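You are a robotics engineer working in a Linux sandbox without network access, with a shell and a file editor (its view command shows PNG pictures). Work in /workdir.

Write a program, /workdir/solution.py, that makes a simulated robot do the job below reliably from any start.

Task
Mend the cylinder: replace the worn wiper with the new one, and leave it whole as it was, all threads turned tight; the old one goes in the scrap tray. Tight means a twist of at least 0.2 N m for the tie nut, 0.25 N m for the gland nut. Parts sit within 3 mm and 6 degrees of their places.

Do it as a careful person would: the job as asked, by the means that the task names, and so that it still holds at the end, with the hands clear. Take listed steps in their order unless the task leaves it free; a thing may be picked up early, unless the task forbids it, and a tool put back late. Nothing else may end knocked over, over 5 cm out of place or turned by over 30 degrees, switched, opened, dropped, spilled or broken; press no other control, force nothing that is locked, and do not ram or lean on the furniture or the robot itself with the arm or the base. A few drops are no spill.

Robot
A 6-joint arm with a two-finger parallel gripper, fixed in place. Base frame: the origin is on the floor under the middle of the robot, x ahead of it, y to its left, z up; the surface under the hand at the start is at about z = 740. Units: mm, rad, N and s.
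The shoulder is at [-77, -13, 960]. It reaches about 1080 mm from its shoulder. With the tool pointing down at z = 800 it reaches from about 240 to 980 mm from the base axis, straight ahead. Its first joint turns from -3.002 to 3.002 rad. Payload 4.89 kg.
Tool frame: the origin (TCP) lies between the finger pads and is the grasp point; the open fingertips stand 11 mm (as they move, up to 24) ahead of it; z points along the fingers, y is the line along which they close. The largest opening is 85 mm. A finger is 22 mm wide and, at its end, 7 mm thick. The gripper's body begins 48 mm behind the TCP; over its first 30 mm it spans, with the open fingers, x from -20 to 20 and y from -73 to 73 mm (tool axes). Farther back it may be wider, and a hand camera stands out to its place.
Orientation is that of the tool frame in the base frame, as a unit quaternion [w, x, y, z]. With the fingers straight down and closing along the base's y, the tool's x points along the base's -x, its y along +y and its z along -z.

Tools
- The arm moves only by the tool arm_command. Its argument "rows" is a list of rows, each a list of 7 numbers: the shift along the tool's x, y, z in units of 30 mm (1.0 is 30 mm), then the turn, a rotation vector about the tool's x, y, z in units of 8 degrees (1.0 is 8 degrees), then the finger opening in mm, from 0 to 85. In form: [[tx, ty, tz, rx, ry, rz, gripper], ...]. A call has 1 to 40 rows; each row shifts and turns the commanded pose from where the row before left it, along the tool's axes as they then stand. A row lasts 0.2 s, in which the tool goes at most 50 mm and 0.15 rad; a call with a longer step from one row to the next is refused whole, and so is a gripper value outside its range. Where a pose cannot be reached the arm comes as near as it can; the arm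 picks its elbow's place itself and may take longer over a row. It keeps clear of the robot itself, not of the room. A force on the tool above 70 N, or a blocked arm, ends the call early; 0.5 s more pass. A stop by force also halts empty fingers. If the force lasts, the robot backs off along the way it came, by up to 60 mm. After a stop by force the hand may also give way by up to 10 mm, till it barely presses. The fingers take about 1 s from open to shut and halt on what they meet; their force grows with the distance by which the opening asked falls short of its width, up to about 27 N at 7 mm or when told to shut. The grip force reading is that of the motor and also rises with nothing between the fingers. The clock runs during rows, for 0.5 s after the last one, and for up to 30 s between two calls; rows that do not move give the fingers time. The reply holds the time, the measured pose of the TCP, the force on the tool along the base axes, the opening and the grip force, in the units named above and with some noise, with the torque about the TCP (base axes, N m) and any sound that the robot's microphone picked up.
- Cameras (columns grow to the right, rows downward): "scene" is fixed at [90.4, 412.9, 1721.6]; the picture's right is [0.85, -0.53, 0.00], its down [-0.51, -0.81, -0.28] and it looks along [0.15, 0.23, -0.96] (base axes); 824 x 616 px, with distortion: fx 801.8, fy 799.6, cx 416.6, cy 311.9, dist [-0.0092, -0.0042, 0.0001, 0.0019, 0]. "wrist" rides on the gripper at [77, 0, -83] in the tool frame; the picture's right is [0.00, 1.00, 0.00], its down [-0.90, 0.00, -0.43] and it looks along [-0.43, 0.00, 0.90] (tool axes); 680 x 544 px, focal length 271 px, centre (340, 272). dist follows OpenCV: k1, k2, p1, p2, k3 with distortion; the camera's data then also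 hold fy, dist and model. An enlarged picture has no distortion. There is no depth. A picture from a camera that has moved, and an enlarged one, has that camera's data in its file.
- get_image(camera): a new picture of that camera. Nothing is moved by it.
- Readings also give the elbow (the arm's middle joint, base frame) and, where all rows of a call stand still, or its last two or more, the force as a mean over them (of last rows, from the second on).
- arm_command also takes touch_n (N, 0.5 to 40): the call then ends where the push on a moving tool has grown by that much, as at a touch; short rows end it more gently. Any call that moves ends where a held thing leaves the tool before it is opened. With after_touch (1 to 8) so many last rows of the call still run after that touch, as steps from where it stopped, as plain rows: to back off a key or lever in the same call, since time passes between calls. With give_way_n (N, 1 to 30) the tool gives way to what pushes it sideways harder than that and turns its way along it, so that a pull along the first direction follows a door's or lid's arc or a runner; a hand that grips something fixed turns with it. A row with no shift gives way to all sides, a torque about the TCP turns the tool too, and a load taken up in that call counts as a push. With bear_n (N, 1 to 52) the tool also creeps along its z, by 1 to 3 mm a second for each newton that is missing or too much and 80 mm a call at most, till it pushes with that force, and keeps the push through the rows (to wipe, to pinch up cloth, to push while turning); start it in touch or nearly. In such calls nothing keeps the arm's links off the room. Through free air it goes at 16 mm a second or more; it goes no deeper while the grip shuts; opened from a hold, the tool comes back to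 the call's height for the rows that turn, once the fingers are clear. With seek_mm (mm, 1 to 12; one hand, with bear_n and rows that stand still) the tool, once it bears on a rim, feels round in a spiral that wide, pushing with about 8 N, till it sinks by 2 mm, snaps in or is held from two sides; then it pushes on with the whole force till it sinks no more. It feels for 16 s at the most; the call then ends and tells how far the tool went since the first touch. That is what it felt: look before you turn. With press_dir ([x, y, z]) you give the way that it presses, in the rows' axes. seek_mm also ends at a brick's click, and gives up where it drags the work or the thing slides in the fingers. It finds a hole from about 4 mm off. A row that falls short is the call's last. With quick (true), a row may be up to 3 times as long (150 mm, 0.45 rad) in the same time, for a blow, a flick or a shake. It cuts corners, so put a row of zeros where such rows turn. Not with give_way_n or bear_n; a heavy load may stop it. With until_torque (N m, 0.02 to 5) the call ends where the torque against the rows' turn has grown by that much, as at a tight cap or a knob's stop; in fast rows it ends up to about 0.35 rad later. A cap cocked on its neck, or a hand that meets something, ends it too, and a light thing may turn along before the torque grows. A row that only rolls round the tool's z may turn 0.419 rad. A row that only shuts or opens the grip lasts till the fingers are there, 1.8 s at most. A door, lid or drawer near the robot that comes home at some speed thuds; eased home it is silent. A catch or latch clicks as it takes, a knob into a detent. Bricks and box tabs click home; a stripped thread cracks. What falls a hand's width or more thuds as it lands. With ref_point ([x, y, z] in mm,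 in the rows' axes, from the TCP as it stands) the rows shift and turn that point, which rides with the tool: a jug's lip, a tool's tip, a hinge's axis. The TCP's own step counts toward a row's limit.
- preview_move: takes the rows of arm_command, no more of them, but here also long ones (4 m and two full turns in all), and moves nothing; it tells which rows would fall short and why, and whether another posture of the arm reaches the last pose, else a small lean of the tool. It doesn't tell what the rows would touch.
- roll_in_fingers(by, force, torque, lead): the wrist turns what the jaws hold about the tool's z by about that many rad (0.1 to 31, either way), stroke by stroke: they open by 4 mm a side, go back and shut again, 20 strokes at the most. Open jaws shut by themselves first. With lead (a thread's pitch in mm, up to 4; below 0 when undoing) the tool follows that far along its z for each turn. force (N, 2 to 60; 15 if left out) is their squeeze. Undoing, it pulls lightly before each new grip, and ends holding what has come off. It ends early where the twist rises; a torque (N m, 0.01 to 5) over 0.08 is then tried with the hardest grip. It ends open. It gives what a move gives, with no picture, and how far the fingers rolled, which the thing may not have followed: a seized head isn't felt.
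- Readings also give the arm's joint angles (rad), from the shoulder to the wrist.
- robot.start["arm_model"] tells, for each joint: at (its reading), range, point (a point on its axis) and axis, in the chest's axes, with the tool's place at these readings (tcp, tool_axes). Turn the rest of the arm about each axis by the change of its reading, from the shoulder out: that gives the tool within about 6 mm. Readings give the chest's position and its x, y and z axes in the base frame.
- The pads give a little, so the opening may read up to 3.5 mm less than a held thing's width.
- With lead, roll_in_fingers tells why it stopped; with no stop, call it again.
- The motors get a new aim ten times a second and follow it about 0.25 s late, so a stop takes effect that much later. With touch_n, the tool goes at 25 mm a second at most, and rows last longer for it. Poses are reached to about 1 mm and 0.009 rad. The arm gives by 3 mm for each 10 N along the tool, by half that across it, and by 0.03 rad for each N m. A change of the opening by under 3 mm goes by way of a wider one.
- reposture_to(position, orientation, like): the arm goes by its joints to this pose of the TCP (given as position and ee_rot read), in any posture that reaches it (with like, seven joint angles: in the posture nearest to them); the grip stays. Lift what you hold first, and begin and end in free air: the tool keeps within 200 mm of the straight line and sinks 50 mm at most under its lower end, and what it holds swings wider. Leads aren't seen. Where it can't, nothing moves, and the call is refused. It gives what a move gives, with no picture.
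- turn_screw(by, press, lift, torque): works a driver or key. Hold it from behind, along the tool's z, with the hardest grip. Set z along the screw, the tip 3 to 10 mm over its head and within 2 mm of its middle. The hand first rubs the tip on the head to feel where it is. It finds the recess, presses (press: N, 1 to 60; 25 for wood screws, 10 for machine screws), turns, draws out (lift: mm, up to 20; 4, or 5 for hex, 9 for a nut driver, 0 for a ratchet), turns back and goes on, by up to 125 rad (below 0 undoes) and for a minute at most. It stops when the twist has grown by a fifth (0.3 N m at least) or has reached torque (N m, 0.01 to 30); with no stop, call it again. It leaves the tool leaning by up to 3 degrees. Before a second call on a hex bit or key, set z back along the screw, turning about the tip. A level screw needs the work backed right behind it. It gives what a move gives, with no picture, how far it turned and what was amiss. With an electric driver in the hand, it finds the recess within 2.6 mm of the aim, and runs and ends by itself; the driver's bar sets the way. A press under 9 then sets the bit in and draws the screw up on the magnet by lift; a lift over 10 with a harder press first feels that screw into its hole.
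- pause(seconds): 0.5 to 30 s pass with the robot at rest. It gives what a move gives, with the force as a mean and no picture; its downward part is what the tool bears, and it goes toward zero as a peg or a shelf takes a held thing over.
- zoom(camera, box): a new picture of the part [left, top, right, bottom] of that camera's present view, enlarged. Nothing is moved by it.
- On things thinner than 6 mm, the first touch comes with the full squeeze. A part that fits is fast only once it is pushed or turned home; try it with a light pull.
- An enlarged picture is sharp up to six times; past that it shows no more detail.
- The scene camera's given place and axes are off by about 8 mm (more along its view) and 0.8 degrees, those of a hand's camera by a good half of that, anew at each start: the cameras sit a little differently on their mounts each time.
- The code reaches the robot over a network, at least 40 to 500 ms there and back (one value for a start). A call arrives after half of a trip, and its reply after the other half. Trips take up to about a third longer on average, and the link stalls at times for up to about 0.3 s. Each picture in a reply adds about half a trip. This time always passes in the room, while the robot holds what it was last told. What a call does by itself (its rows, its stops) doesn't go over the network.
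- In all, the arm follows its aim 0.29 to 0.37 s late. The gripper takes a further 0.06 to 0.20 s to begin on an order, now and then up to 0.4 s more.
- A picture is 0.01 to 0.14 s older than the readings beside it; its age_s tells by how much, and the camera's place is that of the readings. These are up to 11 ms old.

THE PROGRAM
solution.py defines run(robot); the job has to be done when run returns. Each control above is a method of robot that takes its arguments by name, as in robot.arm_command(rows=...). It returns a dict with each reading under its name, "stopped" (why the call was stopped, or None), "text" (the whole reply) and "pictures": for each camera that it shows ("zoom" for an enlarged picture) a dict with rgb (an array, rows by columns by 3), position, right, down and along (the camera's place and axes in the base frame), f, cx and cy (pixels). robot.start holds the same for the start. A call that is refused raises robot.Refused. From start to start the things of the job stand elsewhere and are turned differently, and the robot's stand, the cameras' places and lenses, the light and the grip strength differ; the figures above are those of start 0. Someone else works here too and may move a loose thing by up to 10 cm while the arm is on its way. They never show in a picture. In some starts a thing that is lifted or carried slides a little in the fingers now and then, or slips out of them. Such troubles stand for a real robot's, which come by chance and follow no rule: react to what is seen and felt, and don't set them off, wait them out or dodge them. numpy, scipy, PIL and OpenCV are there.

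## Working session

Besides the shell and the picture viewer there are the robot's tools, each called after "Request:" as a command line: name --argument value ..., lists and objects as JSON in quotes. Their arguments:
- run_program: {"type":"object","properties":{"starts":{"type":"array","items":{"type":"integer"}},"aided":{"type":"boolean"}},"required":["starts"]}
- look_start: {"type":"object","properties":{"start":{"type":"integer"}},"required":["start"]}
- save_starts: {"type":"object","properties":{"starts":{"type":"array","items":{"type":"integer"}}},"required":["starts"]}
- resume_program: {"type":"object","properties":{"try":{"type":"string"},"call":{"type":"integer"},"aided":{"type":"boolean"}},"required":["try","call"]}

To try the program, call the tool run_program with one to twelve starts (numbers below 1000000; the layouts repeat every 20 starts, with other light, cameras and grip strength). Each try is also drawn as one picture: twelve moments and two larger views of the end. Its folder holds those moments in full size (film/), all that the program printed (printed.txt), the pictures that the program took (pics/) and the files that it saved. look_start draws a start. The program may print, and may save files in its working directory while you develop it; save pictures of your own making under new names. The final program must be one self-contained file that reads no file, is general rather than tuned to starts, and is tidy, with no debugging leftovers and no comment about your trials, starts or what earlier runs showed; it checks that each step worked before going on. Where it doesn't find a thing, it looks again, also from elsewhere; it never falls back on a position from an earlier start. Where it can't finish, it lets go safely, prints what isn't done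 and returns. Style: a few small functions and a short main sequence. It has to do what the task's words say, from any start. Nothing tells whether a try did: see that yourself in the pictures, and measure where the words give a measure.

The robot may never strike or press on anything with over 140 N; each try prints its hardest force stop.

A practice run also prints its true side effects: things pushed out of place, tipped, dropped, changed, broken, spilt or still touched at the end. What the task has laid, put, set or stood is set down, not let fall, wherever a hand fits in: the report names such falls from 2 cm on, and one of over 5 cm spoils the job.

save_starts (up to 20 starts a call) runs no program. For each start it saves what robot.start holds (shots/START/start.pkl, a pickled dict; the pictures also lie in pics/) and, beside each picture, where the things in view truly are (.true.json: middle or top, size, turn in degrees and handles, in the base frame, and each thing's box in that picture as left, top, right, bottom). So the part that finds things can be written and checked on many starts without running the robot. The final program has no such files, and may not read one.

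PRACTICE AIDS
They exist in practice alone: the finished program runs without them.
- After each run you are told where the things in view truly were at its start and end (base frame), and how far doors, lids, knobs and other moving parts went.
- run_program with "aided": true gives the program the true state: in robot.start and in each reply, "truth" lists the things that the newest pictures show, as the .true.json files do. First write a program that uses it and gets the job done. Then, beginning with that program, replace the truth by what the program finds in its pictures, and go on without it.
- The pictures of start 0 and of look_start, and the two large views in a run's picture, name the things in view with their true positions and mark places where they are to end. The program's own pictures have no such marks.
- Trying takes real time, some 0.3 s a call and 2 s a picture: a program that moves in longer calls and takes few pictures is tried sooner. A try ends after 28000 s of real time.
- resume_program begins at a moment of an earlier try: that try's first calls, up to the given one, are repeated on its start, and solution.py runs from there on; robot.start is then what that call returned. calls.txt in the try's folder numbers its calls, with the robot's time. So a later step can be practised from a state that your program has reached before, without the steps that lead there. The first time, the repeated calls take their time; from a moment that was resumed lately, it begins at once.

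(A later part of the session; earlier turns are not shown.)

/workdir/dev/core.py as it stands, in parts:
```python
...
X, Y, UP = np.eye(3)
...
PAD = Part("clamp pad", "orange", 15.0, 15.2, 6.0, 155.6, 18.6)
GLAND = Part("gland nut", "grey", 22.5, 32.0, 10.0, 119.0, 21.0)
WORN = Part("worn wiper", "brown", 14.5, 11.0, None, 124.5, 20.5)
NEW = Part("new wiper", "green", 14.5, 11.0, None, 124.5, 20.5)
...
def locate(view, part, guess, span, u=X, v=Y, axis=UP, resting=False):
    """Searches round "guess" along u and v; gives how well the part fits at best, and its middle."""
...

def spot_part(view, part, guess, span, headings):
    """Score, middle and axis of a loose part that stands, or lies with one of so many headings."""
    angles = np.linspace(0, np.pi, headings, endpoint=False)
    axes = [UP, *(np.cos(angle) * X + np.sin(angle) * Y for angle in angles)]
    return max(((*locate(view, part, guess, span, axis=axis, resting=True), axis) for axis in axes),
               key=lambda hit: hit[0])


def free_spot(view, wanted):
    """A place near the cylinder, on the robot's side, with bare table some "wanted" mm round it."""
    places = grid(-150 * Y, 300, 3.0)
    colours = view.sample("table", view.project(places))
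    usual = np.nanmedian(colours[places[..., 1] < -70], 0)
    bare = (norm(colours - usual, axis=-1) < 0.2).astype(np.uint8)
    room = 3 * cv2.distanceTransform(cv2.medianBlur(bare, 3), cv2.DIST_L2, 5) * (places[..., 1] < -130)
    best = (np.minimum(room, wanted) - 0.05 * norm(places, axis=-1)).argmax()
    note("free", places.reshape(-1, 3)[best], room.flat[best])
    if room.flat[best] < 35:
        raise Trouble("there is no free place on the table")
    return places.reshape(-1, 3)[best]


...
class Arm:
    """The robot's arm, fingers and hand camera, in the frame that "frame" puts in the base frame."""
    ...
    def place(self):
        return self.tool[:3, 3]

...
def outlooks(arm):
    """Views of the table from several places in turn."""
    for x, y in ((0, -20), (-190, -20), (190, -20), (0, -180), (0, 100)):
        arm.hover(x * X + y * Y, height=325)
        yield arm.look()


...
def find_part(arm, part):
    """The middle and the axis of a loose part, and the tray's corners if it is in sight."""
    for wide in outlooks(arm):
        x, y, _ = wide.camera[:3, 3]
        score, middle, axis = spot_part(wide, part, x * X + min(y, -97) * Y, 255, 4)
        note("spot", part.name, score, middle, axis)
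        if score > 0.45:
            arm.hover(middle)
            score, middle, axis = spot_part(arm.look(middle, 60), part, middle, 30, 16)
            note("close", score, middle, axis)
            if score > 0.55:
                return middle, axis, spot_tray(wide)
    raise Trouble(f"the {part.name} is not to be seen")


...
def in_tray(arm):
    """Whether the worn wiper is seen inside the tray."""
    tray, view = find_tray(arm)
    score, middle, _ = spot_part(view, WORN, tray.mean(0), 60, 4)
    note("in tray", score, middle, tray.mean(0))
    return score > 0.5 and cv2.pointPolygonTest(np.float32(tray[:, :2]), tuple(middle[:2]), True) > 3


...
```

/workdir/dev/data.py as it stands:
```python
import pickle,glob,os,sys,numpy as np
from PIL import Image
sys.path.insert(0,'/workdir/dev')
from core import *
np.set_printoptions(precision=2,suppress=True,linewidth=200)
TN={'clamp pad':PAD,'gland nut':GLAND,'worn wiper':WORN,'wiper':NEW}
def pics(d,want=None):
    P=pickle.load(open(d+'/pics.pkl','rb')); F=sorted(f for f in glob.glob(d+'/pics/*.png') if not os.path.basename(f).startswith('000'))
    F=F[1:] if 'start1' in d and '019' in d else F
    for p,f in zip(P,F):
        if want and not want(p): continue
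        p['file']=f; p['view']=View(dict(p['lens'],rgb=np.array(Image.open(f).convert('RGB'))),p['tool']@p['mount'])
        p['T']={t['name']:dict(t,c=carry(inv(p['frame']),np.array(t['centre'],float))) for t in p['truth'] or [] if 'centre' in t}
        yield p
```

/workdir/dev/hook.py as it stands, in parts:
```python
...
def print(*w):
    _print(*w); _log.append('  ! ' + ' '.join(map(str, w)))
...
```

View /workdir/v/s.png

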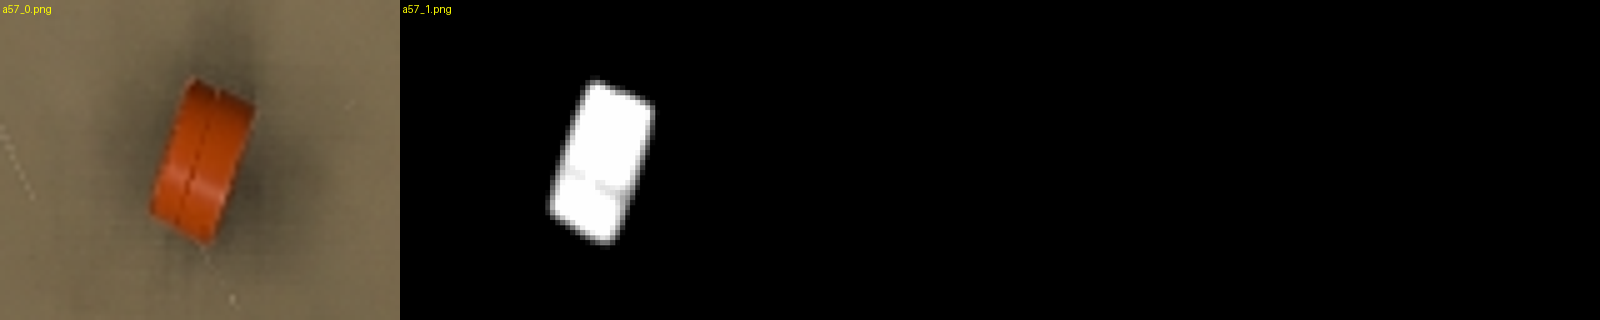

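```bash
cd /workdir/dev; python3 - <<'E'
s=open('core.py').read()
a=s.index('def spot_part('); b=s.index('def free_spot(')
s=s[:a]+'''def spot_part(view, part, guess, span):
    """Score, middle and axis of a loose part that stands, or lies with any heading."""
    def search(guess, span, axis):
        return *locate(view, part, guess, span, axis=axis, resting=True), axis

    axes = [UP, *(np.cos(angle) * X + np.sin(angle) * Y for angle in np.arange(24) * np.pi / 24)]
    guesses = [search(guess, span, axis)[1] for axis in axes[::4]]
    return max((search(guess, 4.8, axis) for guess in guesses for axis in axes), key=lambda hit: hit[0])


'''+s[b:]
s=s.replace("min(y, -97) * Y, 255, 4)","min(y, -97) * Y, 255)").replace("part, middle, 30, 16)","part, middle, 30)").replace("tray.mean(0), 60, 4)","tray.mean(0), 60)")
s=s.replace("((0, -20), (-190, -20), (190, -20), (0, -180), (0, 100))","((0, -20), (0, -180), (-190, -20), (190, -20), (0, 100), (-240, -200), (0, -330), (240, -200))")
open('core.py','w').write(s)
E
cat > t15.py <<'E'
from data import *
import time,multiprocessing as mp
def job(d):
    out=[]
    for p in pics(d,lambda p:p['kind']=='wrist' and 'outlooks' in p['who']):
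        v=p['view']; x,y,_=v.camera[:3,3]
        for name,part in TN.items():
            t=time.time(); s,m,a=spot_part(v,part,x*X+min(y,-97)*Y,255); t=time.time()-t
            T=p['T'].get(name); loose=T is not None and T['c'][2]<60
            out.append((d[-11:],p['n'],name,loose,float(s),norm(m-T['c']) if T else -1,m,a[2],t))
        if len(out)>=16: break
    return out
if __name__=='__main__':
    cv2.setNumThreads(1)
    R=sum(mp.Pool(os.cpu_count()).map(job,sorted(glob.glob('/workdir/runs/02[03]_*'))),[])
    for name in TN:
        L=[r for r in R if r[2]==name and r[3]]; N=[r for r in R if r[2]==name and not r[3]]
        print(name,len(L),'loose scores',np.sort([r[4] for r in L])[:6],'err',np.sort([r[5] for r in L])[-5:],'lying',sum(r[7]==0 for r in L),'| absent',np.sort([r[4] for r in N])[-8:])
        for r in L:
            if r[5]>5 or r[4]<.5: print('   ',r)
        for r in sorted(N,key=lambda r:-r[4])[:3]: print('  N',r)
    print(np.mean([r[8] for r in R]))
E
nproc; time timeout 560 python3 t15.py
```

```text
2
real	9m20.026s
user	0m0.750s
sys	0m0.104s
```

```bash
cd /workdir/dev; pkill -f t15.py; cat > t16.py <<'E'
from data import *
import time
p=list(pics('/workdir/runs/023_start34',lambda p:'outlooks' in p['who']))[3]
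v=p['view']; x,y,_=v.camera[:3,3]
for part in (PAD,GLAND,WORN,NEW):
    t=time.time(); print(spot_part(v,part,x*X+min(y,-97)*Y,255),time.time()-t)
E
time timeout 200 python3 t16.py
```

```text
(np.float32(0.80900335), array([   4.97, -324.29,   15.  ]), array([-0.92,  0.38,  0.  ])) 5.353286266326904
(np.float32(0.8730478), array([  0.62,   6.01, 113.  ]), array([0., 0., 1.])) 5.799956798553467
(np.float32(0.46394715), array([127.82,   5.26,  14.5 ]), array([0.71, 0.71, 0.  ])) 4.542649984359741
(np.float32(0.8907102), array([  34.22, -161.99,    5.5 ]), array([0., 0., 1.])) 4.492206335067749
real	0m22.870s
user	0m19.154s
sys	0m1.992s
```

```bash
cd /workdir/dev; sed -i 's/if len(out)>=16: break/pass/; s/for p in pics(d,lambda p:p\[.kind.\]==.wrist. and .outlooks. in p\[.who.\]):/for p in list(pics(d,lambda p:p["kind"]=="wrist" and "outlooks" in p["who"]))[3:5]:/' t15.py; grep -n "for p in" t15.py; OMP_NUM_THREADS=1 OPENBLAS_NUM_THREADS=1 timeout 570 python3 t15.py
```

```text
5:    for p in list(pics(d,lambda p:p["kind"]=="wrist" and "outlooks" in p["who"]))[3:5]:
clamp pad 40 loose scores [0.31 0.76 0.76 0.79 0.79 0.79] err [  1.81   1.83   1.91   1.96 476.77] lying 2 | absent []
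    ('023_start34', 60, 'clamp pad', np.True_, 0.3104218542575836, np.float64(476.76600004640864), array([-37.12, 149.9 ,  15.  ]), np.float64(0.0), 3.7773730754852295)
gland nut 20 loose scores [0.76 0.81 0.81 0.84 0.84 0.86] err [1.35 1.36 1.6  1.63 1.73] lying 0 | absent [0.87 0.87 0.87 0.87 0.87 0.88 0.89 0.93]
  N ('023_start34', 60, 'gland nut', np.False_, 0.9339858889579773, np.float64(6.32433697913112), array([  0.68,   0.8 , 113.  ]), np.float64(1.0), 5.574555158615112)
  N ('023_start37', 359, 'gland nut', np.False_, 0.8916642665863037, np.float64(6.996207525243408), array([ -0.02,   1.95, 113.  ]), np.float64(1.0), 5.760790586471558)
  N ('020_start10', 333, 'gland nut', np.False_, 0.8846113085746765, np.float64(6.931238509275862), array([ -0.11,   2.45, 113.  ]), np.float64(1.0), 4.403429746627808)
worn wiper 38 loose scores [0.5  0.62 0.63 0.64 0.65 0.65] err [  6.27   6.36   7.19   7.85 566.65] lying 21 | absent [0.46 0.46]
    ('020_start13', 319, 'worn wiper', np.True_, 0.7837138175964355, np.float64(5.870028305133485), array([197.28,  26.  ,  14.5 ]), np.float64(0.0), 3.3513121604919434)
    ('020_start13', 418, 'worn wiper', np.True_, 0.7790637016296387, np.float64(5.920221748848825), array([197.56,  25.7 ,  14.5 ]), np.float64(0.0), 3.406270980834961)
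    ('020_start15', 264, 'worn wiper', np.True_, 0.7963278293609619, np.float64(5.920120933020233), array([198.75,  27.16,  14.5 ]), np.float64(0.0), 3.3677303791046143)
    ('020_start15', 342, 'worn wiper', np.True_, 0.8235891461372375, np.float64(5.8915299382913675), array([199.01,  27.75,  14.5 ]), np.float64(0.0), 4.2819414138793945)
    ('020_start16', 275, 'worn wiper', np.True_, 0.6652947068214417, np.float64(7.18784752213594), array([254.98, -71.69,  14.5 ]), np.float64(0.0), 3.6867775917053223)
    ('020_start16', 356, 'worn wiper', np.True_, 0.6452260613441467, np.float64(6.2668118607788745), array([256.47, -71.65,  14.5 ]), np.float64(0.0), 3.0298092365264893)
    ('/020_start5', 279, 'worn wiper', np.True_, 0.7387526631355286, np.float64(6.35989333620495), array([258.85, -77.15,  14.5 ]), np.float64(0.0), 3.3837053775787354)
    ('/020_start5', 366, 'worn wiper', np.True_, 0.5037119388580322, np.float64(566.654999681653), array([-254.43,  158.45,   14.5 ]), np.float64(0.0), 3.4869160652160645)
    ('/020_start8', 279, 'worn wiper', np.True_, 0.7887082099914551, np.float64(5.848919138462117), array([141.3 ,  84.95,  14.5 ]), np.float64(0.0), 3.192248821258545)
    ('/020_start8', 368, 'worn wiper', np.True_, 0.8245153427124023, np.float64(5.782396923471535), array([141.57,  84.8 ,  14.5 ]), np.float64(0.0), 3.348558187484741)
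    ('/020_start9', 349, 'worn wiper', np.True_, 0.813058614730835, np.float64(6.051178531604824), array([153.42,  66.05,  14.5 ]), np.float64(0.0), 4.487543821334839)
    ('/020_start9', 430, 'worn wiper', np.True_, 0.8178801536560059, np.float64(6.026368098684119), array([153.32,  66.2 ,  14.5 ]), np.float64(0.0), 4.15426230430603)
    ('023_start22', 286, 'worn wiper', np.True_, 0.6742755770683289, np.float64(5.823714515881546), array([253.39, -47.58,  14.5 ]), np.float64(0.0), 3.221475124359131)
    ('023_start22', 372, 'worn wiper', np.True_, 0.6791737079620361, np.float64(5.7843387721296855), array([253.42, -47.5 ,  14.5 ]), np.float64(0.0), 4.165141582489014)
    ('023_start26', 272, 'worn wiper', np.True_, 0.7164832949638367, np.float64(7.848806621402179), array([183.73,  32.6 ,   5.5 ]), np.float64(1.0), 4.697950839996338)
    ('023_start26', 358, 'worn wiper', np.True_, 0.7514047622680664, np.float64(5.579795495274427), array([177.45,  28.1 ,  14.5 ]), np.float64(0.0), 4.42107892036438)
    ('023_start32', 266, 'worn wiper', np.True_, 0.759688675403595, np.float64(5.001993089988315), array([158.05,  43.4 ,  14.5 ]), np.float64(0.0), 5.05999231338501)
    ('023_start37', 274, 'worn wiper', np.True_, 0.6647348999977112, np.float64(5.458282386725229), array([251.99, -41.28,  14.5 ]), np.float64(0.0), 4.924164295196533)
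    ('023_start37', 359, 'worn wiper', np.True_, 0.6964766979217529, np.float64(5.799328812308351), array([251.38, -41.7 ,  14.5 ]), np.float64(0.0), 4.736823081970215)
    ('023_start38', 281, 'worn wiper', np.True_, 0.6166076064109802, np.float64(5.084666353393836), array([ 125.19, -168.4 ,    5.5 ]), np.float64(1.0), 4.421203851699829)
  N ('023_start34', 57, 'worn wiper', np.False_, 0.4639471471309662, np.float64(168.5519743034003), array([127.82,   5.26,  14.5 ]), np.float64(0.0), 4.891849517822266)
  N ('023_start34', 60, 'worn wiper', np.False_, 0.4638981521129608, np.float64(186.43778081109863), array([-39.97, 144.95,  14.5 ]), np.float64(0.0), 4.811161041259766)
wiper 3 loose scores [0.51 0.87 0.89] err [0.66 1.2  1.29] lying 0 | absent [0.55 0.55 0.55 0.56 0.57 0.57 0.58 0.58]
  N ('020_start10', 256, 'wiper', np.False_, 0.5828218460083008, np.float64(23.2072403847973), array([  0.35,   7.4 , 102.5 ]), np.float64(1.0), 3.719534158706665)
  N ('/020_start5', 279, 'wiper', np.False_, 0.581106960773468, np.float64(22.263206257143956), array([ -0.05,   7.6 , 102.5 ]), np.float64(1.0), 3.580440044403076)
  N ('023_start31', 280, 'wiper', np.False_, 0.5707852840423584, np.float64(23.057989527124914), array([  0.92,   7.12, 102.5 ]), np.float64(1.0), 3.9327261447906494)
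4.2422135576605795
```

```bash
cd /workdir/dev; cat > t17.py <<'E'
from data import *
import time,multiprocessing as mp
def job(d):
    out=[]
    for p in pics(d,lambda p:p['kind']=='zoom' and 'find_part' in p['who'] or 'in_tray' in p['who'] and 'outlooks' not in p['who']):
        v=p['view']; here=p['tool'][:3,3]
        name=min((n for n in TN if n in p['T']),key=lambda n:norm((p['T'][n]['c']-here)[:2]),default=None)
        if name is None: continue
        T=p['T'][name]; s,m,a=spot_part(v,TN[name],here,60 if 'in_tray' in p['who'] else 30)
        out.append((d[-11:],p['n'],name,'in_tray' in p['who'],round(float(s),2),round(norm((m-T['c'])[:2]),1),a[2],T['tilt']))
    return out
if __name__=='__main__':
    cv2.setNumThreads(1)
    R=sum(mp.Pool(2).map(job,sorted(glob.glob('/workdir/runs/02[03]_*'))),[])
    for name in TN:
      for tr in (0,1):
        L=[r for r in R if r[2]==name and r[3]==tr]
        if L: print(name,tr,len(L),np.sort([r[4] for r in L])[:6],'err',np.sort([r[5] for r in L])[-5:])
    for r in R:
        if (r[6]==0)!=(45<r[7]<135) or r[5]>3: print(r)
E
OMP_NUM_THREADS=1 OPENBLAS_NUM_THREADS=1 timeout 570 python3 t17.py
```

```text
clamp pad 0 22 [0.91 0.92 0.93 0.93 0.93 0.93] err [0.6 0.6 0.7 0.7 0.7]
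gland nut 0 19 [0.99 0.99 0.99 0.99 0.99 0.99] err [0.5 0.6 0.6 0.9 1. ]
worn wiper 1 19 [0.69 0.73 0.73 0.79 0.8  0.8 ] err [3.  3.1 3.5 3.5 7. ]
wiper 0 20 [0.94 0.94 0.94 0.95 0.95 0.96] err [0.8 0.8 0.9 1.  1.1]
('020_start15', 149, 'worn wiper', True, 0.81, np.float64(3.5), np.float64(1.0), 0)
('023_start22', 157, 'worn wiper', True, 0.69, np.float64(7.0), np.float64(0.0), 0)
('023_start26', 149, 'worn wiper', True, 0.88, np.float64(3.5), np.float64(1.0), 0)
('023_start32', 144, 'worn wiper', True, 0.87, np.float64(3.1), np.float64(1.0), 0)
```

```bash
cd /workdir; cat > dev/inject.py <<'E'


# ---- development only: lets go at random while carrying, to exercise the recovery
_rng = np.random.default_rng(); _left = [3]
_send = Arm.send
def _s(self, steps, **limit):
    far = norm(steps[:, :3], axis=1).sum()
    if self.held and not limit and _left[0] and 4 < len(steps) < 36 and far > 15 and self.place[2] > 100 and _rng.random() < 0.17:
        _left[0] -= 1
        k = int(_rng.integers(1, len(steps) - 1))
        rows = np.column_stack([steps / np.repeat([30, np.radians(8)], 3), [0.0] * len(steps)])[:k + 3]
        rows[k:, 6] = 2 * self.held.radius + 5
        self.reply = self.robot.arm_command(rows=rows.tolist())
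        print('DROP', self.held.name, self.place.round())
        steps = np.zeros((1, 6))
    return _send(self, steps, **limit)
Arm.send = _s
E
cat dev/core.py dev/hook.py dev/inject.py > solution.py; python3 -c "import runpy; runpy.run_path('solution.py')"
```

```text
(no output)
```

Request:
run_program --starts '[34,41,42,44,46,47,52,55]' --aided true

```text
start 34: the program ran to its end; ended at 935 s after 509 calls; force stops 0; side effects: none; picture: runs/024_start34/film.png
truly, at the start (base frame, mm): cylinder head middle [754.0, 405.0, 834.0], turned -45.0 degrees; wiper middle [651.0, 278.0, 745.0], turned 174.0 degrees; tie nut middle [687.0, 417.0, 844.0], turned -45.0 degrees; tie nut middle [742.0, 472.0, 844.0], turned -45.0 degrees; tie nut middle [742.0, 362.0, 844.0], turned -45.0 degrees; tie nut middle [798.0, 417.0, 844.0], turned -45.0 degrees; port cap middle [689.0, 471.0, 776.0], turned -45.0 degrees; port cap middle [796.0, 364.0, 847.0], turned -45.0 degrees; gland nut middle [742.0, 417.0, 859.0], turned -45.0 degrees; clamp pad middle [742.0, 417.0, 896.0], turned -45.0 degrees; scrap top [887.0, 309.0, 744.0], turned -64.0 degrees
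truly, at the end (base frame, mm): cylinder head middle [754.0, 405.0, 834.0], turned -45.0 degrees; tie nut middle [687.0, 417.0, 844.0], turned -59.0 degrees; tie nut middle [742.0, 472.0, 844.0], turned -62.0 degrees; tie nut middle [742.0, 362.0, 844.0], turned -66.0 degrees; tie nut middle [798.0, 417.0, 844.0], turned -69.0 degrees; port cap middle [689.0, 471.0, 776.0], turned -45.0 degrees; port cap middle [796.0, 364.0, 847.0], turned -45.0 degrees; gland nut middle [742.0, 417.0, 859.0], turned -6.0 degrees; clamp pad middle [742.0, 418.0, 896.0], turned -57.0 degrees; worn wiper middle [886.0, 309.0, 749.0], turned -74.0 degrees; scrap top [887.0, 309.0, 744.0], turned -64.0 degrees; scrap tray middle [887.0, 309.0, 754.0], turned -64.0 degrees; leaflet middle [798.0, 672.0, 873.0], turned -55.0 degrees
DROP clamp pad [ -0.   0. 199.]
Mishap: the clamp pad left the fingers.
DROP gland nut [ 105. -132.  214.]
Mishap: the gland nut left the fingers.
DROP gland nut [ 106. -133.   68.]
Mishap: the gland nut left the fingers.
Mishap: the new wiper does not go onto the rod.
The cylinder is mended.
clock 934.6 calls 509

start 41: the program ran to its end; ended at 876 s after 525 calls; force stops 0; side effects: none; picture: runs/024_start41/film.png
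truly, at the start (base frame, mm): cylinder barrel middle [672.0, 417.0, 793.0], turned -45.0 degrees; cylinder head middle [684.0, 405.0, 834.0], turned -45.0 degrees; wiper middle [810.0, 272.0, 745.0], turned 29.0 degrees; tie nut middle [617.0, 417.0, 844.0], turned -45.0 degrees; tie nut middle [672.0, 472.0, 844.0], turned -45.0 degrees; tie nut middle [672.0, 362.0, 844.0], turned -45.0 degrees; tie nut middle [727.0, 417.0, 844.0], turned -45.0 degrees; port cap middle [618.0, 471.0, 776.0], turned -45.0 degrees; port cap middle [725.0, 364.0, 847.0], turned -45.0 degrees; gland nut middle [672.0, 417.0, 859.0], turned -45.0 degrees; clamp pad middle [672.0, 417.0, 896.0], turned -45.0 degrees; scrap top [636.0, 217.0, 744.0], turned 25.0 degrees; scrap tray middle [636.0, 217.0, 754.0], turned 25.0 degrees
truly, at the end (base frame, mm): piston rod middle [672.0, 418.0, 835.0], turned -46.0 degrees; cylinder head middle [684.0, 405.0, 834.0], turned -45.0 degrees; tie nut middle [617.0, 417.0, 844.0], turned -62.0 degrees; tie nut middle [672.0, 472.0, 844.0], turned -58.0 degrees; tie nut middle [672.0, 362.0, 844.0], turned -69.0 degrees; tie nut middle [727.0, 417.0, 844.0], turned -70.0 degrees; port cap middle [618.0, 471.0, 776.0], turned -45.0 degrees; port cap middle [725.0, 364.0, 847.0], turned -45.0 degrees; gland nut middle [672.0, 417.0, 859.0], turned -2.0 degrees; clamp pad middle [672.0, 418.0, 896.0], turned -47.0 degrees; worn wiper middle [635.0, 216.0, 749.0], turned 18.0 degrees; scrap top [636.0, 217.0, 744.0], turned 25.0 degrees; scrap tray middle [636.0, 217.0, 754.0], turned 25.0 degrees; leaflet middle [850.0, 548.0, 873.0], turned -52.0 degrees
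DROP clamp pad [  -0. -132.  114.]
Mishap: the clamp pad left the fingers.
DROP new wiper [  8.  -0. 216.]
Mishap: the new wiper left the fingers.
DROP new wiper [ 57. -16. 215.]
Mishap: the new wiper left the fingers.
Mishap: the fingers met something on their way down.
Mishap: the clamp pad does not go onto the rod.
The cylinder is mended.
clock 876.1 calls 525

start 42: the program ran to its end; ended at 912 s after 501 calls; force stops 0; side effects: none; picture: runs/024_start42/film.png
truly, at the start (base frame, mm): cylinder barrel middle [742.0, 346.0, 793.0], turned -45.0 degrees; piston rod middle [742.0, 346.0, 835.0], turned -45.0 degrees; cylinder head middle [754.0, 334.0, 834.0], turned -45.0 degrees; wiper middle [696.0, 149.0, 745.0], turned -157.0 degrees; tie nut middle [687.0, 346.0, 844.0], turned -45.0 degrees; tie nut middle [742.0, 402.0, 844.0], turned -45.0 degrees; tie nut middle [742.0, 291.0, 844.0], turned -45.0 degrees; tie nut middle [798.0, 346.0, 844.0], turned -45.0 degrees; port cap middle [689.0, 400.0, 776.0], turned -45.0 degrees; port cap middle [796.0, 293.0, 847.0], turned -45.0 degrees; gland nut middle [742.0, 346.0, 859.0], turned -45.0 degrees; clamp pad middle [742.0, 346.0, 896.0], turned -45.0 degrees; scrap top [892.0, 132.0, 744.0], turned 82.0 degrees
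truly, at the end (base frame, mm): piston rod middle [743.0, 347.0, 835.0], turned -45.0 degrees; cylinder head middle [754.0, 334.0, 834.0], turned -45.0 degrees; tie nut middle [687.0, 346.0, 844.0], turned -65.0 degrees; tie nut middle [742.0, 402.0, 844.0], turned -55.0 degrees; tie nut middle [742.0, 291.0, 844.0], turned -69.0 degrees; tie nut middle [798.0, 346.0, 844.0], turned -66.0 degrees; port cap middle [689.0, 400.0, 776.0], turned -45.0 degrees; port cap middle [796.0, 293.0, 847.0], turned -45.0 degrees; gland nut middle [742.0, 346.0, 859.0], turned -62.0 degrees; clamp pad middle [743.0, 347.0, 896.0], turned -45.0 degrees; worn wiper middle [890.0, 133.0, 749.0], turned -91.0 degrees; scrap top [892.0, 132.0, 744.0], turned 82.0 degrees; leaflet middle [870.0, 525.0, 873.0], turned -34.0 degrees; scrap tray middle [892.0, 132.0, 754.0], turned 82.0 degrees
DROP clamp pad [  0.  -1. 199.]
Mishap: the clamp pad left the fingers.
DROP gland nut [  0.  -1. 205.]
Mishap: the gland nut left the fingers.
DROP gland nut [  1. -78. 227.]
Mishap: the gland nut left the fingers.
The cylinder is mended.
clock 911.9 calls 501

start 44: the program ran to its end; ended at 998 s after 487 calls; force stops 1, the hardest at 73 N; side effects: none; picture: runs/024_start44/film.png
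truly, at the start (base frame, mm): cylinder barrel middle [707.0, 382.0, 793.0], turned -45.0 degrees; piston rod middle [707.0, 382.0, 835.0], turned -45.0 degrees; cylinder head middle [719.0, 370.0, 834.0], turned -45.0 degrees; wiper middle [773.0, 495.0, 745.0], turned 159.0 degrees; tie nut middle [652.0, 382.0, 844.0], turned -45.0 degrees; tie nut middle [707.0, 437.0, 844.0], turned -45.0 degrees; tie nut middle [707.0, 327.0, 844.0], turned -45.0 degrees; tie nut middle [762.0, 382.0, 844.0], turned -45.0 degrees; port cap middle [653.0, 436.0, 776.0], turned -45.0 degrees; port cap middle [761.0, 328.0, 847.0], turned -45.0 degrees; gland nut middle [707.0, 382.0, 859.0], turned -45.0 degrees; clamp pad middle [707.0, 382.0, 896.0], turned -45.0 degrees; scrap top [587.0, 308.0, 744.0], turned -56.0 degrees
truly, at the end (base frame, mm): cylinder barrel middle [707.0, 382.0, 793.0], turned -45.0 degrees; piston rod middle [707.0, 382.0, 835.0], turned -45.0 degrees; cylinder head middle [719.0, 370.0, 834.0], turned -45.0 degrees; gland bush middle [707.0, 382.0, 847.0], turned -45.0 degrees; wiper middle [707.0, 382.0, 864.0], turned -139.0 degrees; tie nut middle [652.0, 382.0, 844.0], turned -65.0 degrees; tie nut middle [707.0, 437.0, 844.0], turned -58.0 degrees; tie nut middle [707.0, 327.0, 844.0], turned -69.0 degrees; tie nut middle [762.0, 382.0, 844.0], turned -66.0 degrees; port cap middle [653.0, 436.0, 776.0], turned -45.0 degrees; port cap middle [761.0, 328.0, 847.0], turned -45.0 degrees; gland nut middle [640.0, 377.0, 852.0], turned 132.0 degrees; clamp pad middle [675.0, 227.0, 748.0], turned -45.0 degrees; worn wiper middle [585.0, 313.0, 749.0], turned -48.0 degrees; scrap top [587.0, 309.0, 744.0], turned -56.0 degrees; scrap tray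 middle [587.0, 309.0, 754.0], turned -56.0 degrees
DROP gland nut [-158. -131.   62.]
Mishap: the gland nut left the fingers.
DROP new wiper [ -7.  21. 215.]
Mishap: the new wiper left the fingers.
DROP gland nut [  0.  -1. 216.]
Mishap: the gland nut left the fingers.
Mishap: the fingers did not shut on the gland nut.
Mishap: the fingers did not shut on the gland nut.
Mishap: the fingers did not shut on the gland nut.
Mishap: stopped in row 2: the force on the tool passed its limit at 73 N (the readings are from after the stop); the commanded pose is now the measured one.
Mishap: the fingers did not shut on the gland nut.
Not done: screw on the gland nut, fit the clamp pad.
clock 998.1 calls 487

start 46: the program ran to its end; ended at 704 s after 430 calls; force stops 0; side effects: cy worn was dropped, not set down; picture: runs/024_start46/film.png
truly, at the start (base frame, mm): cylinder head middle [820.0, -147.0, 834.0], turned -90.0 degrees; wiper middle [657.0, -179.0, 745.0], turned -134.0 degrees; tie nut middle [781.0, -91.0, 844.0], turned -90.0 degrees; tie nut middle [859.0, -91.0, 844.0], turned -90.0 degrees; tie nut middle [781.0, -169.0, 844.0], turned -90.0 degrees; tie nut middle [859.0, -169.0, 844.0], turned -90.0 degrees; port cap middle [820.0, -54.0, 776.0], turned -90.0 degrees; port cap middle [820.0, -206.0, 847.0], turned -90.0 degrees; gland nut middle [820.0, -130.0, 859.0], turned -90.0 degrees; clamp pad middle [820.0, -130.0, 896.0], turned -90.0 degrees; scrap top [851.0, -310.0, 744.0], turned 37.0 degrees
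truly, at the end (base frame, mm): cylinder head middle [820.0, -147.0, 834.0], turned -90.0 degrees; tie nut middle [781.0, -91.0, 844.0], turned -107.0 degrees; tie nut middle [859.0, -91.0, 844.0], turned -103.0 degrees; tie nut middle [781.0, -169.0, 844.0], turned -110.0 degrees; tie nut middle [859.0, -169.0, 844.0], turned -113.0 degrees; port cap middle [820.0, -54.0, 776.0], turned -90.0 degrees; port cap middle [820.0, -206.0, 847.0], turned -90.0 degrees; gland nut middle [820.0, -130.0, 859.0], turned -166.0 degrees; clamp pad middle [820.0, -130.0, 896.0], turned -82.0 degrees; worn wiper middle [865.0, -301.0, 758.0], turned -59.0 degrees; scrap top [851.0, -310.0, 744.0], turned 37.0 degrees; scrap tray middle [851.0, -310.0, 754.0], turned 37.0 degrees; leaflet middle [1065.0, -141.0, 873.0], turned -95.0 degrees
DROP worn wiper [ -1.  -1. 186.]
Mishap: the worn wiper left the fingers.
DROP worn wiper [179.  30.  56.]
Mishap: the worn wiper left the fingers.
DROP gland nut [ -1.   1. 216.]
Mishap: the gland nut left the fingers.
The cylinder is mended.
clock 703.9 calls 430

start 47: the program ran to its end; ended at 813 s after 463 calls; force stops 0; side effects: cy worn was dropped, not set down; picture: runs/024_start47/film.png
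truly, at the start (base frame, mm): cylinder barrel middle [636.0, 382.0, 793.0], turned -45.0 degrees; cylinder head middle [648.0, 370.0, 834.0], turned -45.0 degrees; wiper middle [488.0, 363.0, 745.0], turned 67.0 degrees; tie nut middle [581.0, 382.0, 844.0], turned -45.0 degrees; tie nut middle [636.0, 437.0, 844.0], turned -45.0 degrees; tie nut middle [636.0, 327.0, 844.0], turned -45.0 degrees; tie nut middle [692.0, 382.0, 844.0], turned -45.0 degrees; port cap middle [583.0, 436.0, 776.0], turned -45.0 degrees; port cap middle [690.0, 328.0, 847.0], turned -45.0 degrees; gland nut middle [636.0, 382.0, 859.0], turned -45.0 degrees; clamp pad middle [636.0, 382.0, 896.0], turned -45.0 degrees; scrap top [577.0, 239.0, 744.0], turned -22.0 degrees; scrap tray middle [577.0, 239.0, 754.0], turned -22.0 degrees
truly, at the end (base frame, mm): piston rod middle [636.0, 382.0, 835.0], turned -45.0 degrees; cylinder head middle [648.0, 370.0, 834.0], turned -45.0 degrees; tie nut middle [581.0, 382.0, 844.0], turned -62.0 degrees; tie nut middle [636.0, 437.0, 844.0], turned -55.0 degrees; tie nut middle [636.0, 327.0, 844.0], turned -69.0 degrees; tie nut middle [692.0, 382.0, 844.0], turned -70.0 degrees; port cap middle [583.0, 436.0, 776.0], turned -45.0 degrees; port cap middle [690.0, 328.0, 847.0], turned -45.0 degrees; gland nut middle [636.0, 382.0, 859.0], turned -10.0 degrees; clamp pad middle [636.0, 382.0, 896.0], turned -45.0 degrees; worn wiper middle [565.0, 246.0, 749.0], turned -85.0 degrees; scrap top [577.0, 239.0, 744.0], turned -22.0 degrees; scrap tray middle [577.0, 239.0, 754.0], turned -22.0 degrees; leaflet middle [861.0, 489.0, 873.0], turned -39.0 degrees
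DROP gland nut [  1.  -0. 177.]
Mishap: the gland nut left the fingers.
DROP gland nut [-167. -133.   62.]
Mishap: the gland nut left the fingers.
Mishap: the gland nut left the fingers.
DROP worn wiper [  0. -21. 325.]
Mishap: the worn wiper left the fingers.
The cylinder is mended.
clock 812.7 calls 463

start 52: the program ran to its end; ended at 1143 s after 574 calls; force stops 0; side effects: none; picture: runs/024_start52/film.png
truly, at the start (base frame, mm): cylinder barrel middle [230.0, 670.0, 793.0], turned 0.0 degrees; cylinder head middle [247.0, 670.0, 834.0], turned 0.0 degrees; wiper middle [309.0, 525.0, 745.0], turned 159.0 degrees; tie nut middle [191.0, 631.0, 844.0], turned 0.0 degrees; tie nut middle [191.0, 709.0, 844.0], turned 0.0 degrees; tie nut middle [269.0, 631.0, 844.0], turned 0.0 degrees; tie nut middle [269.0, 709.0, 844.0], turned 0.0 degrees; port cap middle [154.0, 670.0, 776.0], turned 0.0 degrees; port cap middle [306.0, 670.0, 847.0], turned 0.0 degrees; gland nut middle [230.0, 670.0, 859.0], turned 0.0 degrees; clamp pad middle [230.0, 670.0, 896.0], turned 0.0 degrees; scrap top [391.0, 715.0, 744.0], turned -83.0 degrees
truly, at the end (base frame, mm): cylinder head middle [247.0, 670.0, 834.0], turned 0.0 degrees; tie nut middle [191.0, 631.0, 844.0], turned -17.0 degrees; tie nut middle [191.0, 709.0, 844.0], turned -13.0 degrees; tie nut middle [269.0, 631.0, 844.0], turned -23.0 degrees; tie nut middle [269.0, 709.0, 844.0], turned -21.0 degrees; port cap middle [154.0, 670.0, 776.0], turned 0.0 degrees; port cap middle [306.0, 670.0, 847.0], turned 0.0 degrees; gland nut middle [230.0, 670.0, 859.0], turned 107.0 degrees; clamp pad middle [230.0, 669.0, 896.0], turned 0.0 degrees; worn wiper middle [391.0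, 714.0, 749.0], turned 92.0 degrees; scrap top [391.0, 715.0, 744.0], turned -83.0 degrees; scrap tray middle [391.0, 715.0, 754.0], turned -83.0 degrees; leaflet middle [299.0, 920.0, 873.0], turned -2.0 degrees
DROP gland nut [ -1.   0. 202.]
Mishap: the gland nut left the fingers.
DROP gland nut [ -75. -133.  218.]
Mishap: the gland nut left the fingers.
DROP gland nut [-171. -150.  215.]
Mishap: the gland nut left the fingers.
The cylinder is mended.
clock 1142.6 calls 574

start 55: the program ran to its end; ended at 662 s after 407 calls; force stops 0; side effects: none; picture: runs/024_start55/film.png
truly, at the start (base frame, mm): cylinder barrel middle [778.0, 382.0, 793.0], turned -45.0 degrees; cylinder head middle [790.0, 370.0, 834.0], turned -45.0 degrees; wiper middle [629.0, 433.0, 745.0], turned 17.0 degrees; tie nut middle [723.0, 382.0, 844.0], turned -45.0 degrees; tie nut middle [778.0, 437.0, 844.0], turned -45.0 degrees; tie nut middle [778.0, 327.0, 844.0], turned -45.0 degrees; tie nut middle [833.0, 382.0, 844.0], turned -45.0 degrees; port cap middle [724.0, 436.0, 776.0], turned -45.0 degrees; port cap middle [832.0, 328.0, 847.0], turned -45.0 degrees; gland nut middle [778.0, 382.0, 859.0], turned -45.0 degrees; clamp pad middle [778.0, 382.0, 896.0], turned -45.0 degrees; scrap top [940.0, 262.0, 744.0], turned -45.0 degrees
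truly, at the end (base frame, mm): piston rod middle [778.0, 382.0, 835.0], turned -45.0 degrees; cylinder head middle [790.0, 370.0, 834.0], turned -45.0 degrees; tie nut middle [723.0, 382.0, 844.0], turned -63.0 degrees; tie nut middle [778.0, 437.0, 844.0], turned -58.0 degrees; tie nut middle [778.0, 327.0, 844.0], turned -69.0 degrees; tie nut middle [833.0, 382.0, 844.0], turned -67.0 degrees; port cap middle [724.0, 436.0, 776.0], turned -45.0 degrees; port cap middle [832.0, 328.0, 847.0], turned -45.0 degrees; gland nut middle [778.0, 382.0, 859.0], turned 5.0 degrees; clamp pad middle [778.0, 382.0, 896.0], turned -46.0 degrees; worn wiper middle [939.0, 260.0, 749.0], turned -61.0 degrees; scrap top [940.0, 262.0, 744.0], turned -45.0 degrees; leaflet middle [888.0, 585.0, 873.0], turned -55.0 degrees; scrap tray middle [940.0, 262.0, 754.0], turned -45.0 degrees
DROP clamp pad [  0.   0. 196.]
Mishap: the clamp pad left the fingers.
The cylinder is mended.
clock 662.2 calls 407
```

```bash
cd /workdir; grep -B14 -A3 "does not go" runs/024_start34/log.txt | cut -c1-170; echo; grep -B22 -A3 "does not go" runs/024_start41/log.txt | cut -c1-170; echo;  grep -A44 "DROP gland nut \[  0" runs/024_start44/log.txt | grep -v "T tie" | cut -c1-170; grep -B6 "force on the tool passed" runs/024_start44/log.txt | cut -c1-170
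```

```text
  T wiper [  2.1   0.1 195.1] yaw 174.0 tilt 0 z [190. 201.] tool [ 0.2 -0.2 21.2]
  # in hand new wiper [ 1.48  0.13 18.8 ] 0.8230324
338 602 put_on>settle>_s p[ -0.6   2.1 185.4] t0.00 z[0 4] F[ 0.8 -0.6  0.3] M[0.02, 0.01, -0.01] w28.6/33  
339 603 put_on>settle>_s p[ -0.1   1.5 185.3] t-0.01 z[ 5 -4] F[ 0.6 -0.1 -1.2] M[-0.01, 0.02, 0.02] w28.6/33  
340 611 fit>put_on>_s p[ -0.1   1.3 145.5] t0.00 z[-2  1] F[ 0.1 -0.6  0.1] M[-0.05, 0.05, 0.0] w28.6/33 stopped in row 32: the force on the tool changed by as much as wa
  # put on [-0.21 -0.11  2.2 ] [ 0.07 -0.64  0.1 ]
341 613 fit>put_on>_s p[ -0.1   1.3 145.5] t0.00 z[-2  1] F[-0.5 -0.8  0.5] M[-0.02, 0.0, -0.02] w28.6/32 stopped in row 5: the force on the tool changed by as much as wa
  # put on [-0.22  0.01  2.2 ] [-0.5  -0.78  0.5 ]
342 615 fit>put_on>_s p[ -0.1   1.1 145.5] t0.00 z[-2  1] F[-0.1 -0.4  0.2] M[0.01, 0.0, 0.01] w28.6/33 stopped in row 5: the force on the tool changed by as much as was 
  # put on [-0.19 -0.04  2.2 ] [-0.07 -0.35  0.2 ]
343 617 fit>put_on>_s p[ -0.1   0.9 145.5] t0.00 z[-2  1] F[-0.5  0.1  0.6] M[0.0, 0.0, -0.02] w28.6/33 stopped in row 5: the force on the tool changed by as much as was 
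  # put on [-0.18 -0.11  2.2 ] [-0.49  0.07  0.6 ]
344 619 fit>put_on>_s p[ -0.1   0.8 145.5] t-0.01 z[-2  1] F[ 0.2 -0.4  1.1] M[0.0, -0.03, 0.02] w28.6/33 stopped in row 5: the force on the tool changed by as much as wa
  # put on [-0.08 -0.27  2.2 ] [ 0.21 -0.35  1.1 ]
  ! Mishap: the new wiper does not go onto the rod.
345 621 hover>rise>_s p[ -0.3   1.6 214.8] t-0.01 z[ 6 -2] F[-0.1  0.4  0.2] M[0.04, 0.04, -0.03] w28.6/32  
346 623 park>hover>_s p[  0.  -89.8 229.9] t0.00 z[4 0] F[0.3 0.4 0.9] M[0.01, -0.01, -0.01] w28.6/32  
347 624 let_go>park>look p[  0.  -89.8 229.9] t0.00 z[4 0] F[-0.6 -0.2 -0.2] M[0.02, -0.02, -0.01] w28.6/32  

  # hole 0.22590777
467 784 put_on>hover>_s p[  1.   -0.7 214.9] t0.00 z[3 3] F[-0.4  1.6 -0.8] M[0.03, 0.0, 0.05] w30.1/34  
468 785 put_on>in_hand>look p[  1.2  -0.8 215. ] t0.00 z[3 3] F[ 0.1 -0.4  0.2] M[0.01, 0.0, -0.02] w30.1/34  
  T clamp pad [  1.2  -0.6 197.8] yaw -47.0 tilt 1 z [188. 205.] tool [-0.2 -0.  17.2]
  # in hand clamp pad [ 0.87  0.16 16.92] 0.77145344
  # hole 0.14257404
470 787 put_on>settle>_s p[ -0.6   2.2 185.3] t0.00 z[-3 -1] F[ 0.4  0.8 -0.1] M[-0.01, -0.01, 0.0] w30.1/35  
471 788 put_on>settle>_s p[ -0.8   0.6 185.6] t0.00 z[-3 -1] F[ 0.1  1.3 -0.1] M[-0.02, 0.03, 0.02] w30.1/35  
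472 789 put_on>settle>_s p[ -0.1   0.  185.3] t0.00 z[5 2] F[-0.1 -0.4 -0.7] M[0.03, 0.01, -0.02] w30.1/35  
473 790 put_on>settle>_s p[  0.8   0.6 185.1] t0.00 z[-1 -2] F[ 0.  -0.6 -0.2] M[0.0, 0.03, 0.03] w30.1/35  
474 791 put_on>settle>_s p[  0.1   1.8 186.1] t0.00 z[-1 -2] F[-0.3 -0.6 -0.8] M[0.01, 0.03, 0.0] w30.1/36  
475 792 put_on>settle>_s p[  0.2  -0.3 185.2] t0.00 z[6 4] F[-0.8 -0.6 -0.2] M[0.01, 0.01, -0.04] w30.1/35  
476 796 fit>put_on>_s p[ -0.1   0.4 174.4] t0.00 z[-5  4] F[-0.   0.7 -0.1] M[-0.04, -0.01, 0.03] w30.1/34 stopped in row 12: the force on the tool changed by as much as 
  # put on [-0.22 -0.38  1.87] [-0.    0.71 -0.1 ]
477 797 fit>put_on>_s p[ -0.2   0.6 174.4] t0.00 z[-3 -3] F[-0.8 -0.3  1.1] M[0.0, -0.02, 0.0] w30.1/35 stopped in row 5: the force on the tool changed by as much as was 
  # put on [-0.29 -0.31  1.87] [-0.85 -0.28  1.1 ]
478 799 fit>put_on>_s p[ -0.2   0.6 174.3] t-0.00 z[ 0 -6] F[-1.8 -0.1  0. ] M[0.07, 0.06, 0.0] w30.1/35 stopped in row 5: the force on the tool changed by as much as was
  # put on [-0.12 -0.25  1.77] [-1.77 -0.07  0.  ]
479 800 fit>put_on>_s p[ -0.3   0.5 174.3] t-0.00 z[5 2] F[-0.3  0.1  1.1] M[0.07, -0.04, -0.03] w30.1/34 stopped in row 5: the force on the tool changed by as much as wa
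  # put on [ 0.1  -0.38  1.77] [-0.28  0.14  1.1 ]
480 802 fit>put_on>_s p[ -0.3   0.7 174.3] t-0.00 z[ 6 -2] F[-1.6 -2.8  1.8] M[0.0, 0.11, 0.04] w30.1/35 stopped in row 5: the force on the tool changed by as much as was
  # put on [ 0.22 -0.2   1.77] [-1.62 -2.76  1.8 ]
  ! Mishap: the clamp pad does not go onto the rod.
481 804 hover>rise>_s p[  0.3   0.7 214.1] t0.01 z[-6  0] F[-1.1 -0.  -0.9] M[0.02, 0.01, 0.0] w30.1/34  ['heard: pop']
482 805 park>hover>_s p[  0.1 -89.4 230.6] t-0.00 z[0 0] F[-0.4 -0.8 -0.1] M[-0.02, 0.03, 0.0] w30.1/35  
483 806 let_go>park>look p[ -0.1 -89.3 230.5] t-0.00 z[0 0] F[-0.1 -0.5 -0.2] M[0.0, 0.04, -0.02] w30.1/35  

  ! DROP gland nut [  0.  -1. 216.]
345 671 put_on>hover>_s p[  0.1  -0.9 215.9] t-0.00 z[3 3] F[ 0.6 -0.1 -0.6] M[0.0, -0.01, -0.04] w0.2/23  
  ! Mishap: the gland nut left the fingers.
346 672 let_go>fingers>_s p[  0.1  -0.9 215.9] t-0.00 z[3 3] F[ 0.8  0.4 -0.1] M[0.0, 0.0, -0.02] w9.9/0  
347 674 on_rod>hover>_s p[  0.1   1.2 213.9] t0.00 z[-3 -7] F[ 0.8 -0.3  0.2] M[0.06, -0.01, 0.0] w9.9/0  
348 675 take>on_rod>look p[  0.1   1.2 214. ] t0.00 z[-3 -7] F[-0.4  0.4  0.6] M[0.01, 0.03, -0.02] w9.9/0  
  T gland nut [-38.2 -27.1 120.4] yaw 16.0 tilt 21 z [ 94. 146.] 
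  # on rod gland nut 0.18689787 -11.25
350 678 outlooks>hover>_s p[  0.  -20.2 324.6] t-0.00 z[-2  5] F[-1.   0.7  0. ] M[0.0, 0.0, -0.01] w9.9/0  
351 680 find_part>outlooks>look p[  0.  -20.2 324.4] t-0.00 z[-2  5] F[-0.2  0.2  0.5] M[0.02, 0.01, 0.01] w9.9/0  
  # spot gland nut 0.7175259 [-39.05 -21.8  113.  ] [0. 0. 1.]
353 686 find_part>hover>_s p[-40.4 -21.6 214.4] t0.00 z[ 4 -2] F[ 0.6  0.  -0.2] M[0.02, 0.02, -0.03] w9.9/0  
354 687 pick_up>find_part>look p[-40.3 -21.6 214.5] t0.00 z[ 4 -2] F[ 0.1 -0.2 -0.7] M[-0.02, 0.01, -0.02] w9.9/0  
  # close 0.553706 [-37.85 -16.7  113.  ] [0. 0. 1.]
356 692 reach_for>hover>_s p[-36.3 -17.9 215.3] t0.75 z[-1  1] F[ 0.4 -0.1 -1.5] M[-0.01, -0.02, -0.01] w9.9/0  
357 694 reach_for>fingers>_s p[-36.3 -17.9 215.4] t0.75 z[-1  1] F[ 0.4 -0.5 -0.9] M[-0.02, 0.0, 0.0] w56.4/0  
358 696 reach_for>settle>_s p[-38.1 -17.9 174.7] t0.75 z[-1  1] F[-0.2  1.2 -1.2] M[0.01, -0.01, 0.02] w56.4/0  
359 698 reach_for>settle>_s p[-38.5 -16.  173.9] t0.75 z[-1  1] F[-0.4 -0.2  0.6] M[-0.01, 0.03, -0.02] w56.4/0  
360 699 reach_for>settle>_s p[-37.1 -16.8 173.9] t0.75 z[-1  1] F[ 0.5 -0.5  0.3] M[-0.03, -0.04, 0.0] w56.4/0  
361 700 reach_for>settle>_s p[-37.9 -17.  173.9] t0.75 z[ 4 -7] F[-0.4 -0.6 -0.5] M[-0.01, 0.01, -0.01] w56.4/0  
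362 704 pick_up>reach_for>_s p[-37.5 -17.1 134.8] t0.75 z[0 0] F[2.3 0.6 1.6] M[-0.09, 0.0, 0.07] w56.5/1  
363 705 reach_for>settle>_s p[-37.4 -16.6 133.6] t0.75 z[ 1 -1] F[ 2.8 -2.   3.1] M[-0.1, 0.0, 0.07] w56.5/2  
364 706 reach_for>settle>_s p[-37.4 -16.9 133.7] t0.75 z[1 1] F[2.8 0.4 1.6] M[-0.06, -0.05, 0.09] w56.5/1  
365 708 clasp>fingers>_s p[-36.2 -13.8 138.3] t0.75 z[ 4 13] F[4.8 8.6 7.3] M[0.0, -0.16, 0.03] w0.2/23  
  ! Mishap: the fingers did not shut on the gland nut.
366 711 let_go>fingers>_s p[-36.2 -11.9 139.7] t0.75 z[ 5 20] F[0.6 2.5 2.2] M[0.02, -0.03, -0.03] w9.9/0  
367 713 let_go>rise>_s p[-37.9 -15.3 209.2] t0.75 z[ -3 -14] F[-0.2  0.6  0.8] M[-0.01, -0.03, 0.0] w9.9/0  
  # miss [-1.7 -3.4 -5.8]
368 715 hover>rise>_s p[-37.8 -15.5 215. ] t0.75 z[-4 -4] F[ 0.4 -0.1  1.5] M[0.02, -0.02, -0.01] w9.9/0  
369 718 on_rod>hover>_s p[ -0.7   0.2 214.7] t0.00 z[-4  0] F[-0.   0.8  0.3] M[0.01, -0.01, 0.02] w9.9/0  
370 719 take>on_rod>look p[ -0.6   0.2 214.7] t0.00 z[-4  0] F[0.4 0.8 1. ] M[-0.02, 0.02, 0.0] w9.9/0  
  T gland nut [-41.7 -47.6 112.4] yaw 136.0 tilt 32 z [ 82. 142.] 
  # on rod gland nut 0.22544199 -2.55
372 722 outlooks>hover>_s p[  0.2 -20.4 324.2] t0.00 z[4 0] F[ 0.  -0.3  0.8] M[0.0, -0.03, 0.01] w9.9/0  
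373 723 find_part>outlooks>look p[  0.2 -20.4 324.1] t0.00 z[4 0] F[ 0.1 -0.1 -0.1] M[-0.02, -0.03, 0.0] w9.9/0  
  # spot gland nut 0.504517 [  -8.1  -157.07   22.5 ] [0.13 0.99 0.  ]
375 730 find_part>hover>_s p[  -8.1 -157.1  215.9] t-0.00 z[-4  0] F[-0.3  0.6  0.4] M[0.03, 0.0, -0.01] w9.9/0  
376 732 pick_up>find_part>look p[  -8.1 -157.1  215.9] t-0.00 z[-4  0] F[-0.8  1.2  0.2] M[-0.03, -0.03, 0.0] w9.9/0  
  # close 0.63992834 [ -39.15 -130.52   22.5 ] [0. 1. 0.]
378 736 reach_for>hover>_s p[ -39.6 -130.   213.9] t-0.00 z[ 4 -2] F[-0.6 -0.9  0.9] M[-0.01, 0.0, 0.01] w9.9/0  
379 738 reach_for>fingers>_s p[ -39.4 -130.1  214. ] t-0.00 z[3 1] F[ 0.4  0.3 -0.1] M[-0.02, 0.02, 0.01] w56.9/0  
380 740 reach_for>settle>_s p[ -39.3 -129.5   79.2] t0.00 z[2 4] F[-0.9 -0.8  0.5] M[0.0, -0.03, -0.04] w56.4/0  
381 742 reach_for>settle>_s p[ -38.3 -130.7   78. ] t0.00 z[2 4] F[ 0.7  0.4 -0.3] M[0.04, -0.04, -0.01] w56.4/0  
382 743 reach_for>settle>_s p[ -39.6 -130.2   79.1] t-0.00 z[ 2 -5] F[0.8 0.  0.3] M[0.0, 0.01, 0.02] w56.8/0  
383 746 pick_up>reach_for>_s p[ -40.1 -130.5   37.7] t0.00 z[-8  1] F[-0.1  0.1  0.1] M[0.03, 0.01, 0.0] w56.3/0  
424 840 reach_for>hover>_s p[ -58.3 -122.5  214.9] t-1.30 z[-2 -1] F[-1.1  0.7  0.6] M[-0.04, -0.02, 0.0] w10.1/0  
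425 841 reach_for>fingers>_s p[ -58.3 -122.5  214.9] t-1.30 z[-2 -1] F[-1.   0.1  0.6] M[-0.01, -0.03, -0.01] w55.5/0  
426 844 reach_for>settle>_s p[ -58.5 -123.2   89. ] t-1.30 z[26 50] F[-2.9 -8.6 22.6] M[0.63, -1.43, -0.22] w56.0/2  
  # miss [ 0.3 -1.  10.5]
427 845 reach_for>settle>_s p[ -59.6 -129.5   80.5] t-1.30 z[ 7 27] F[ -4.  -39.8  22.8] M[1.15, -2.21, -0.63] w51.3/0  
  # miss [-0.9 -7.3  2. ]
428 847 reach_for>settle>_s p[ -59.3 -130.7   78.5] t-1.29 z[ 2 48] F[ -3.4 -14.7   5.5] M[0.36, -0.67, -0.09] w53.6/0 stopped in row 2: the force on the tool passed its 
  ! Mishap: stopped in row 2: the force on the tool passed its limit at 73 N (the readings are from after the stop); the commanded pose is now the measured one.
```

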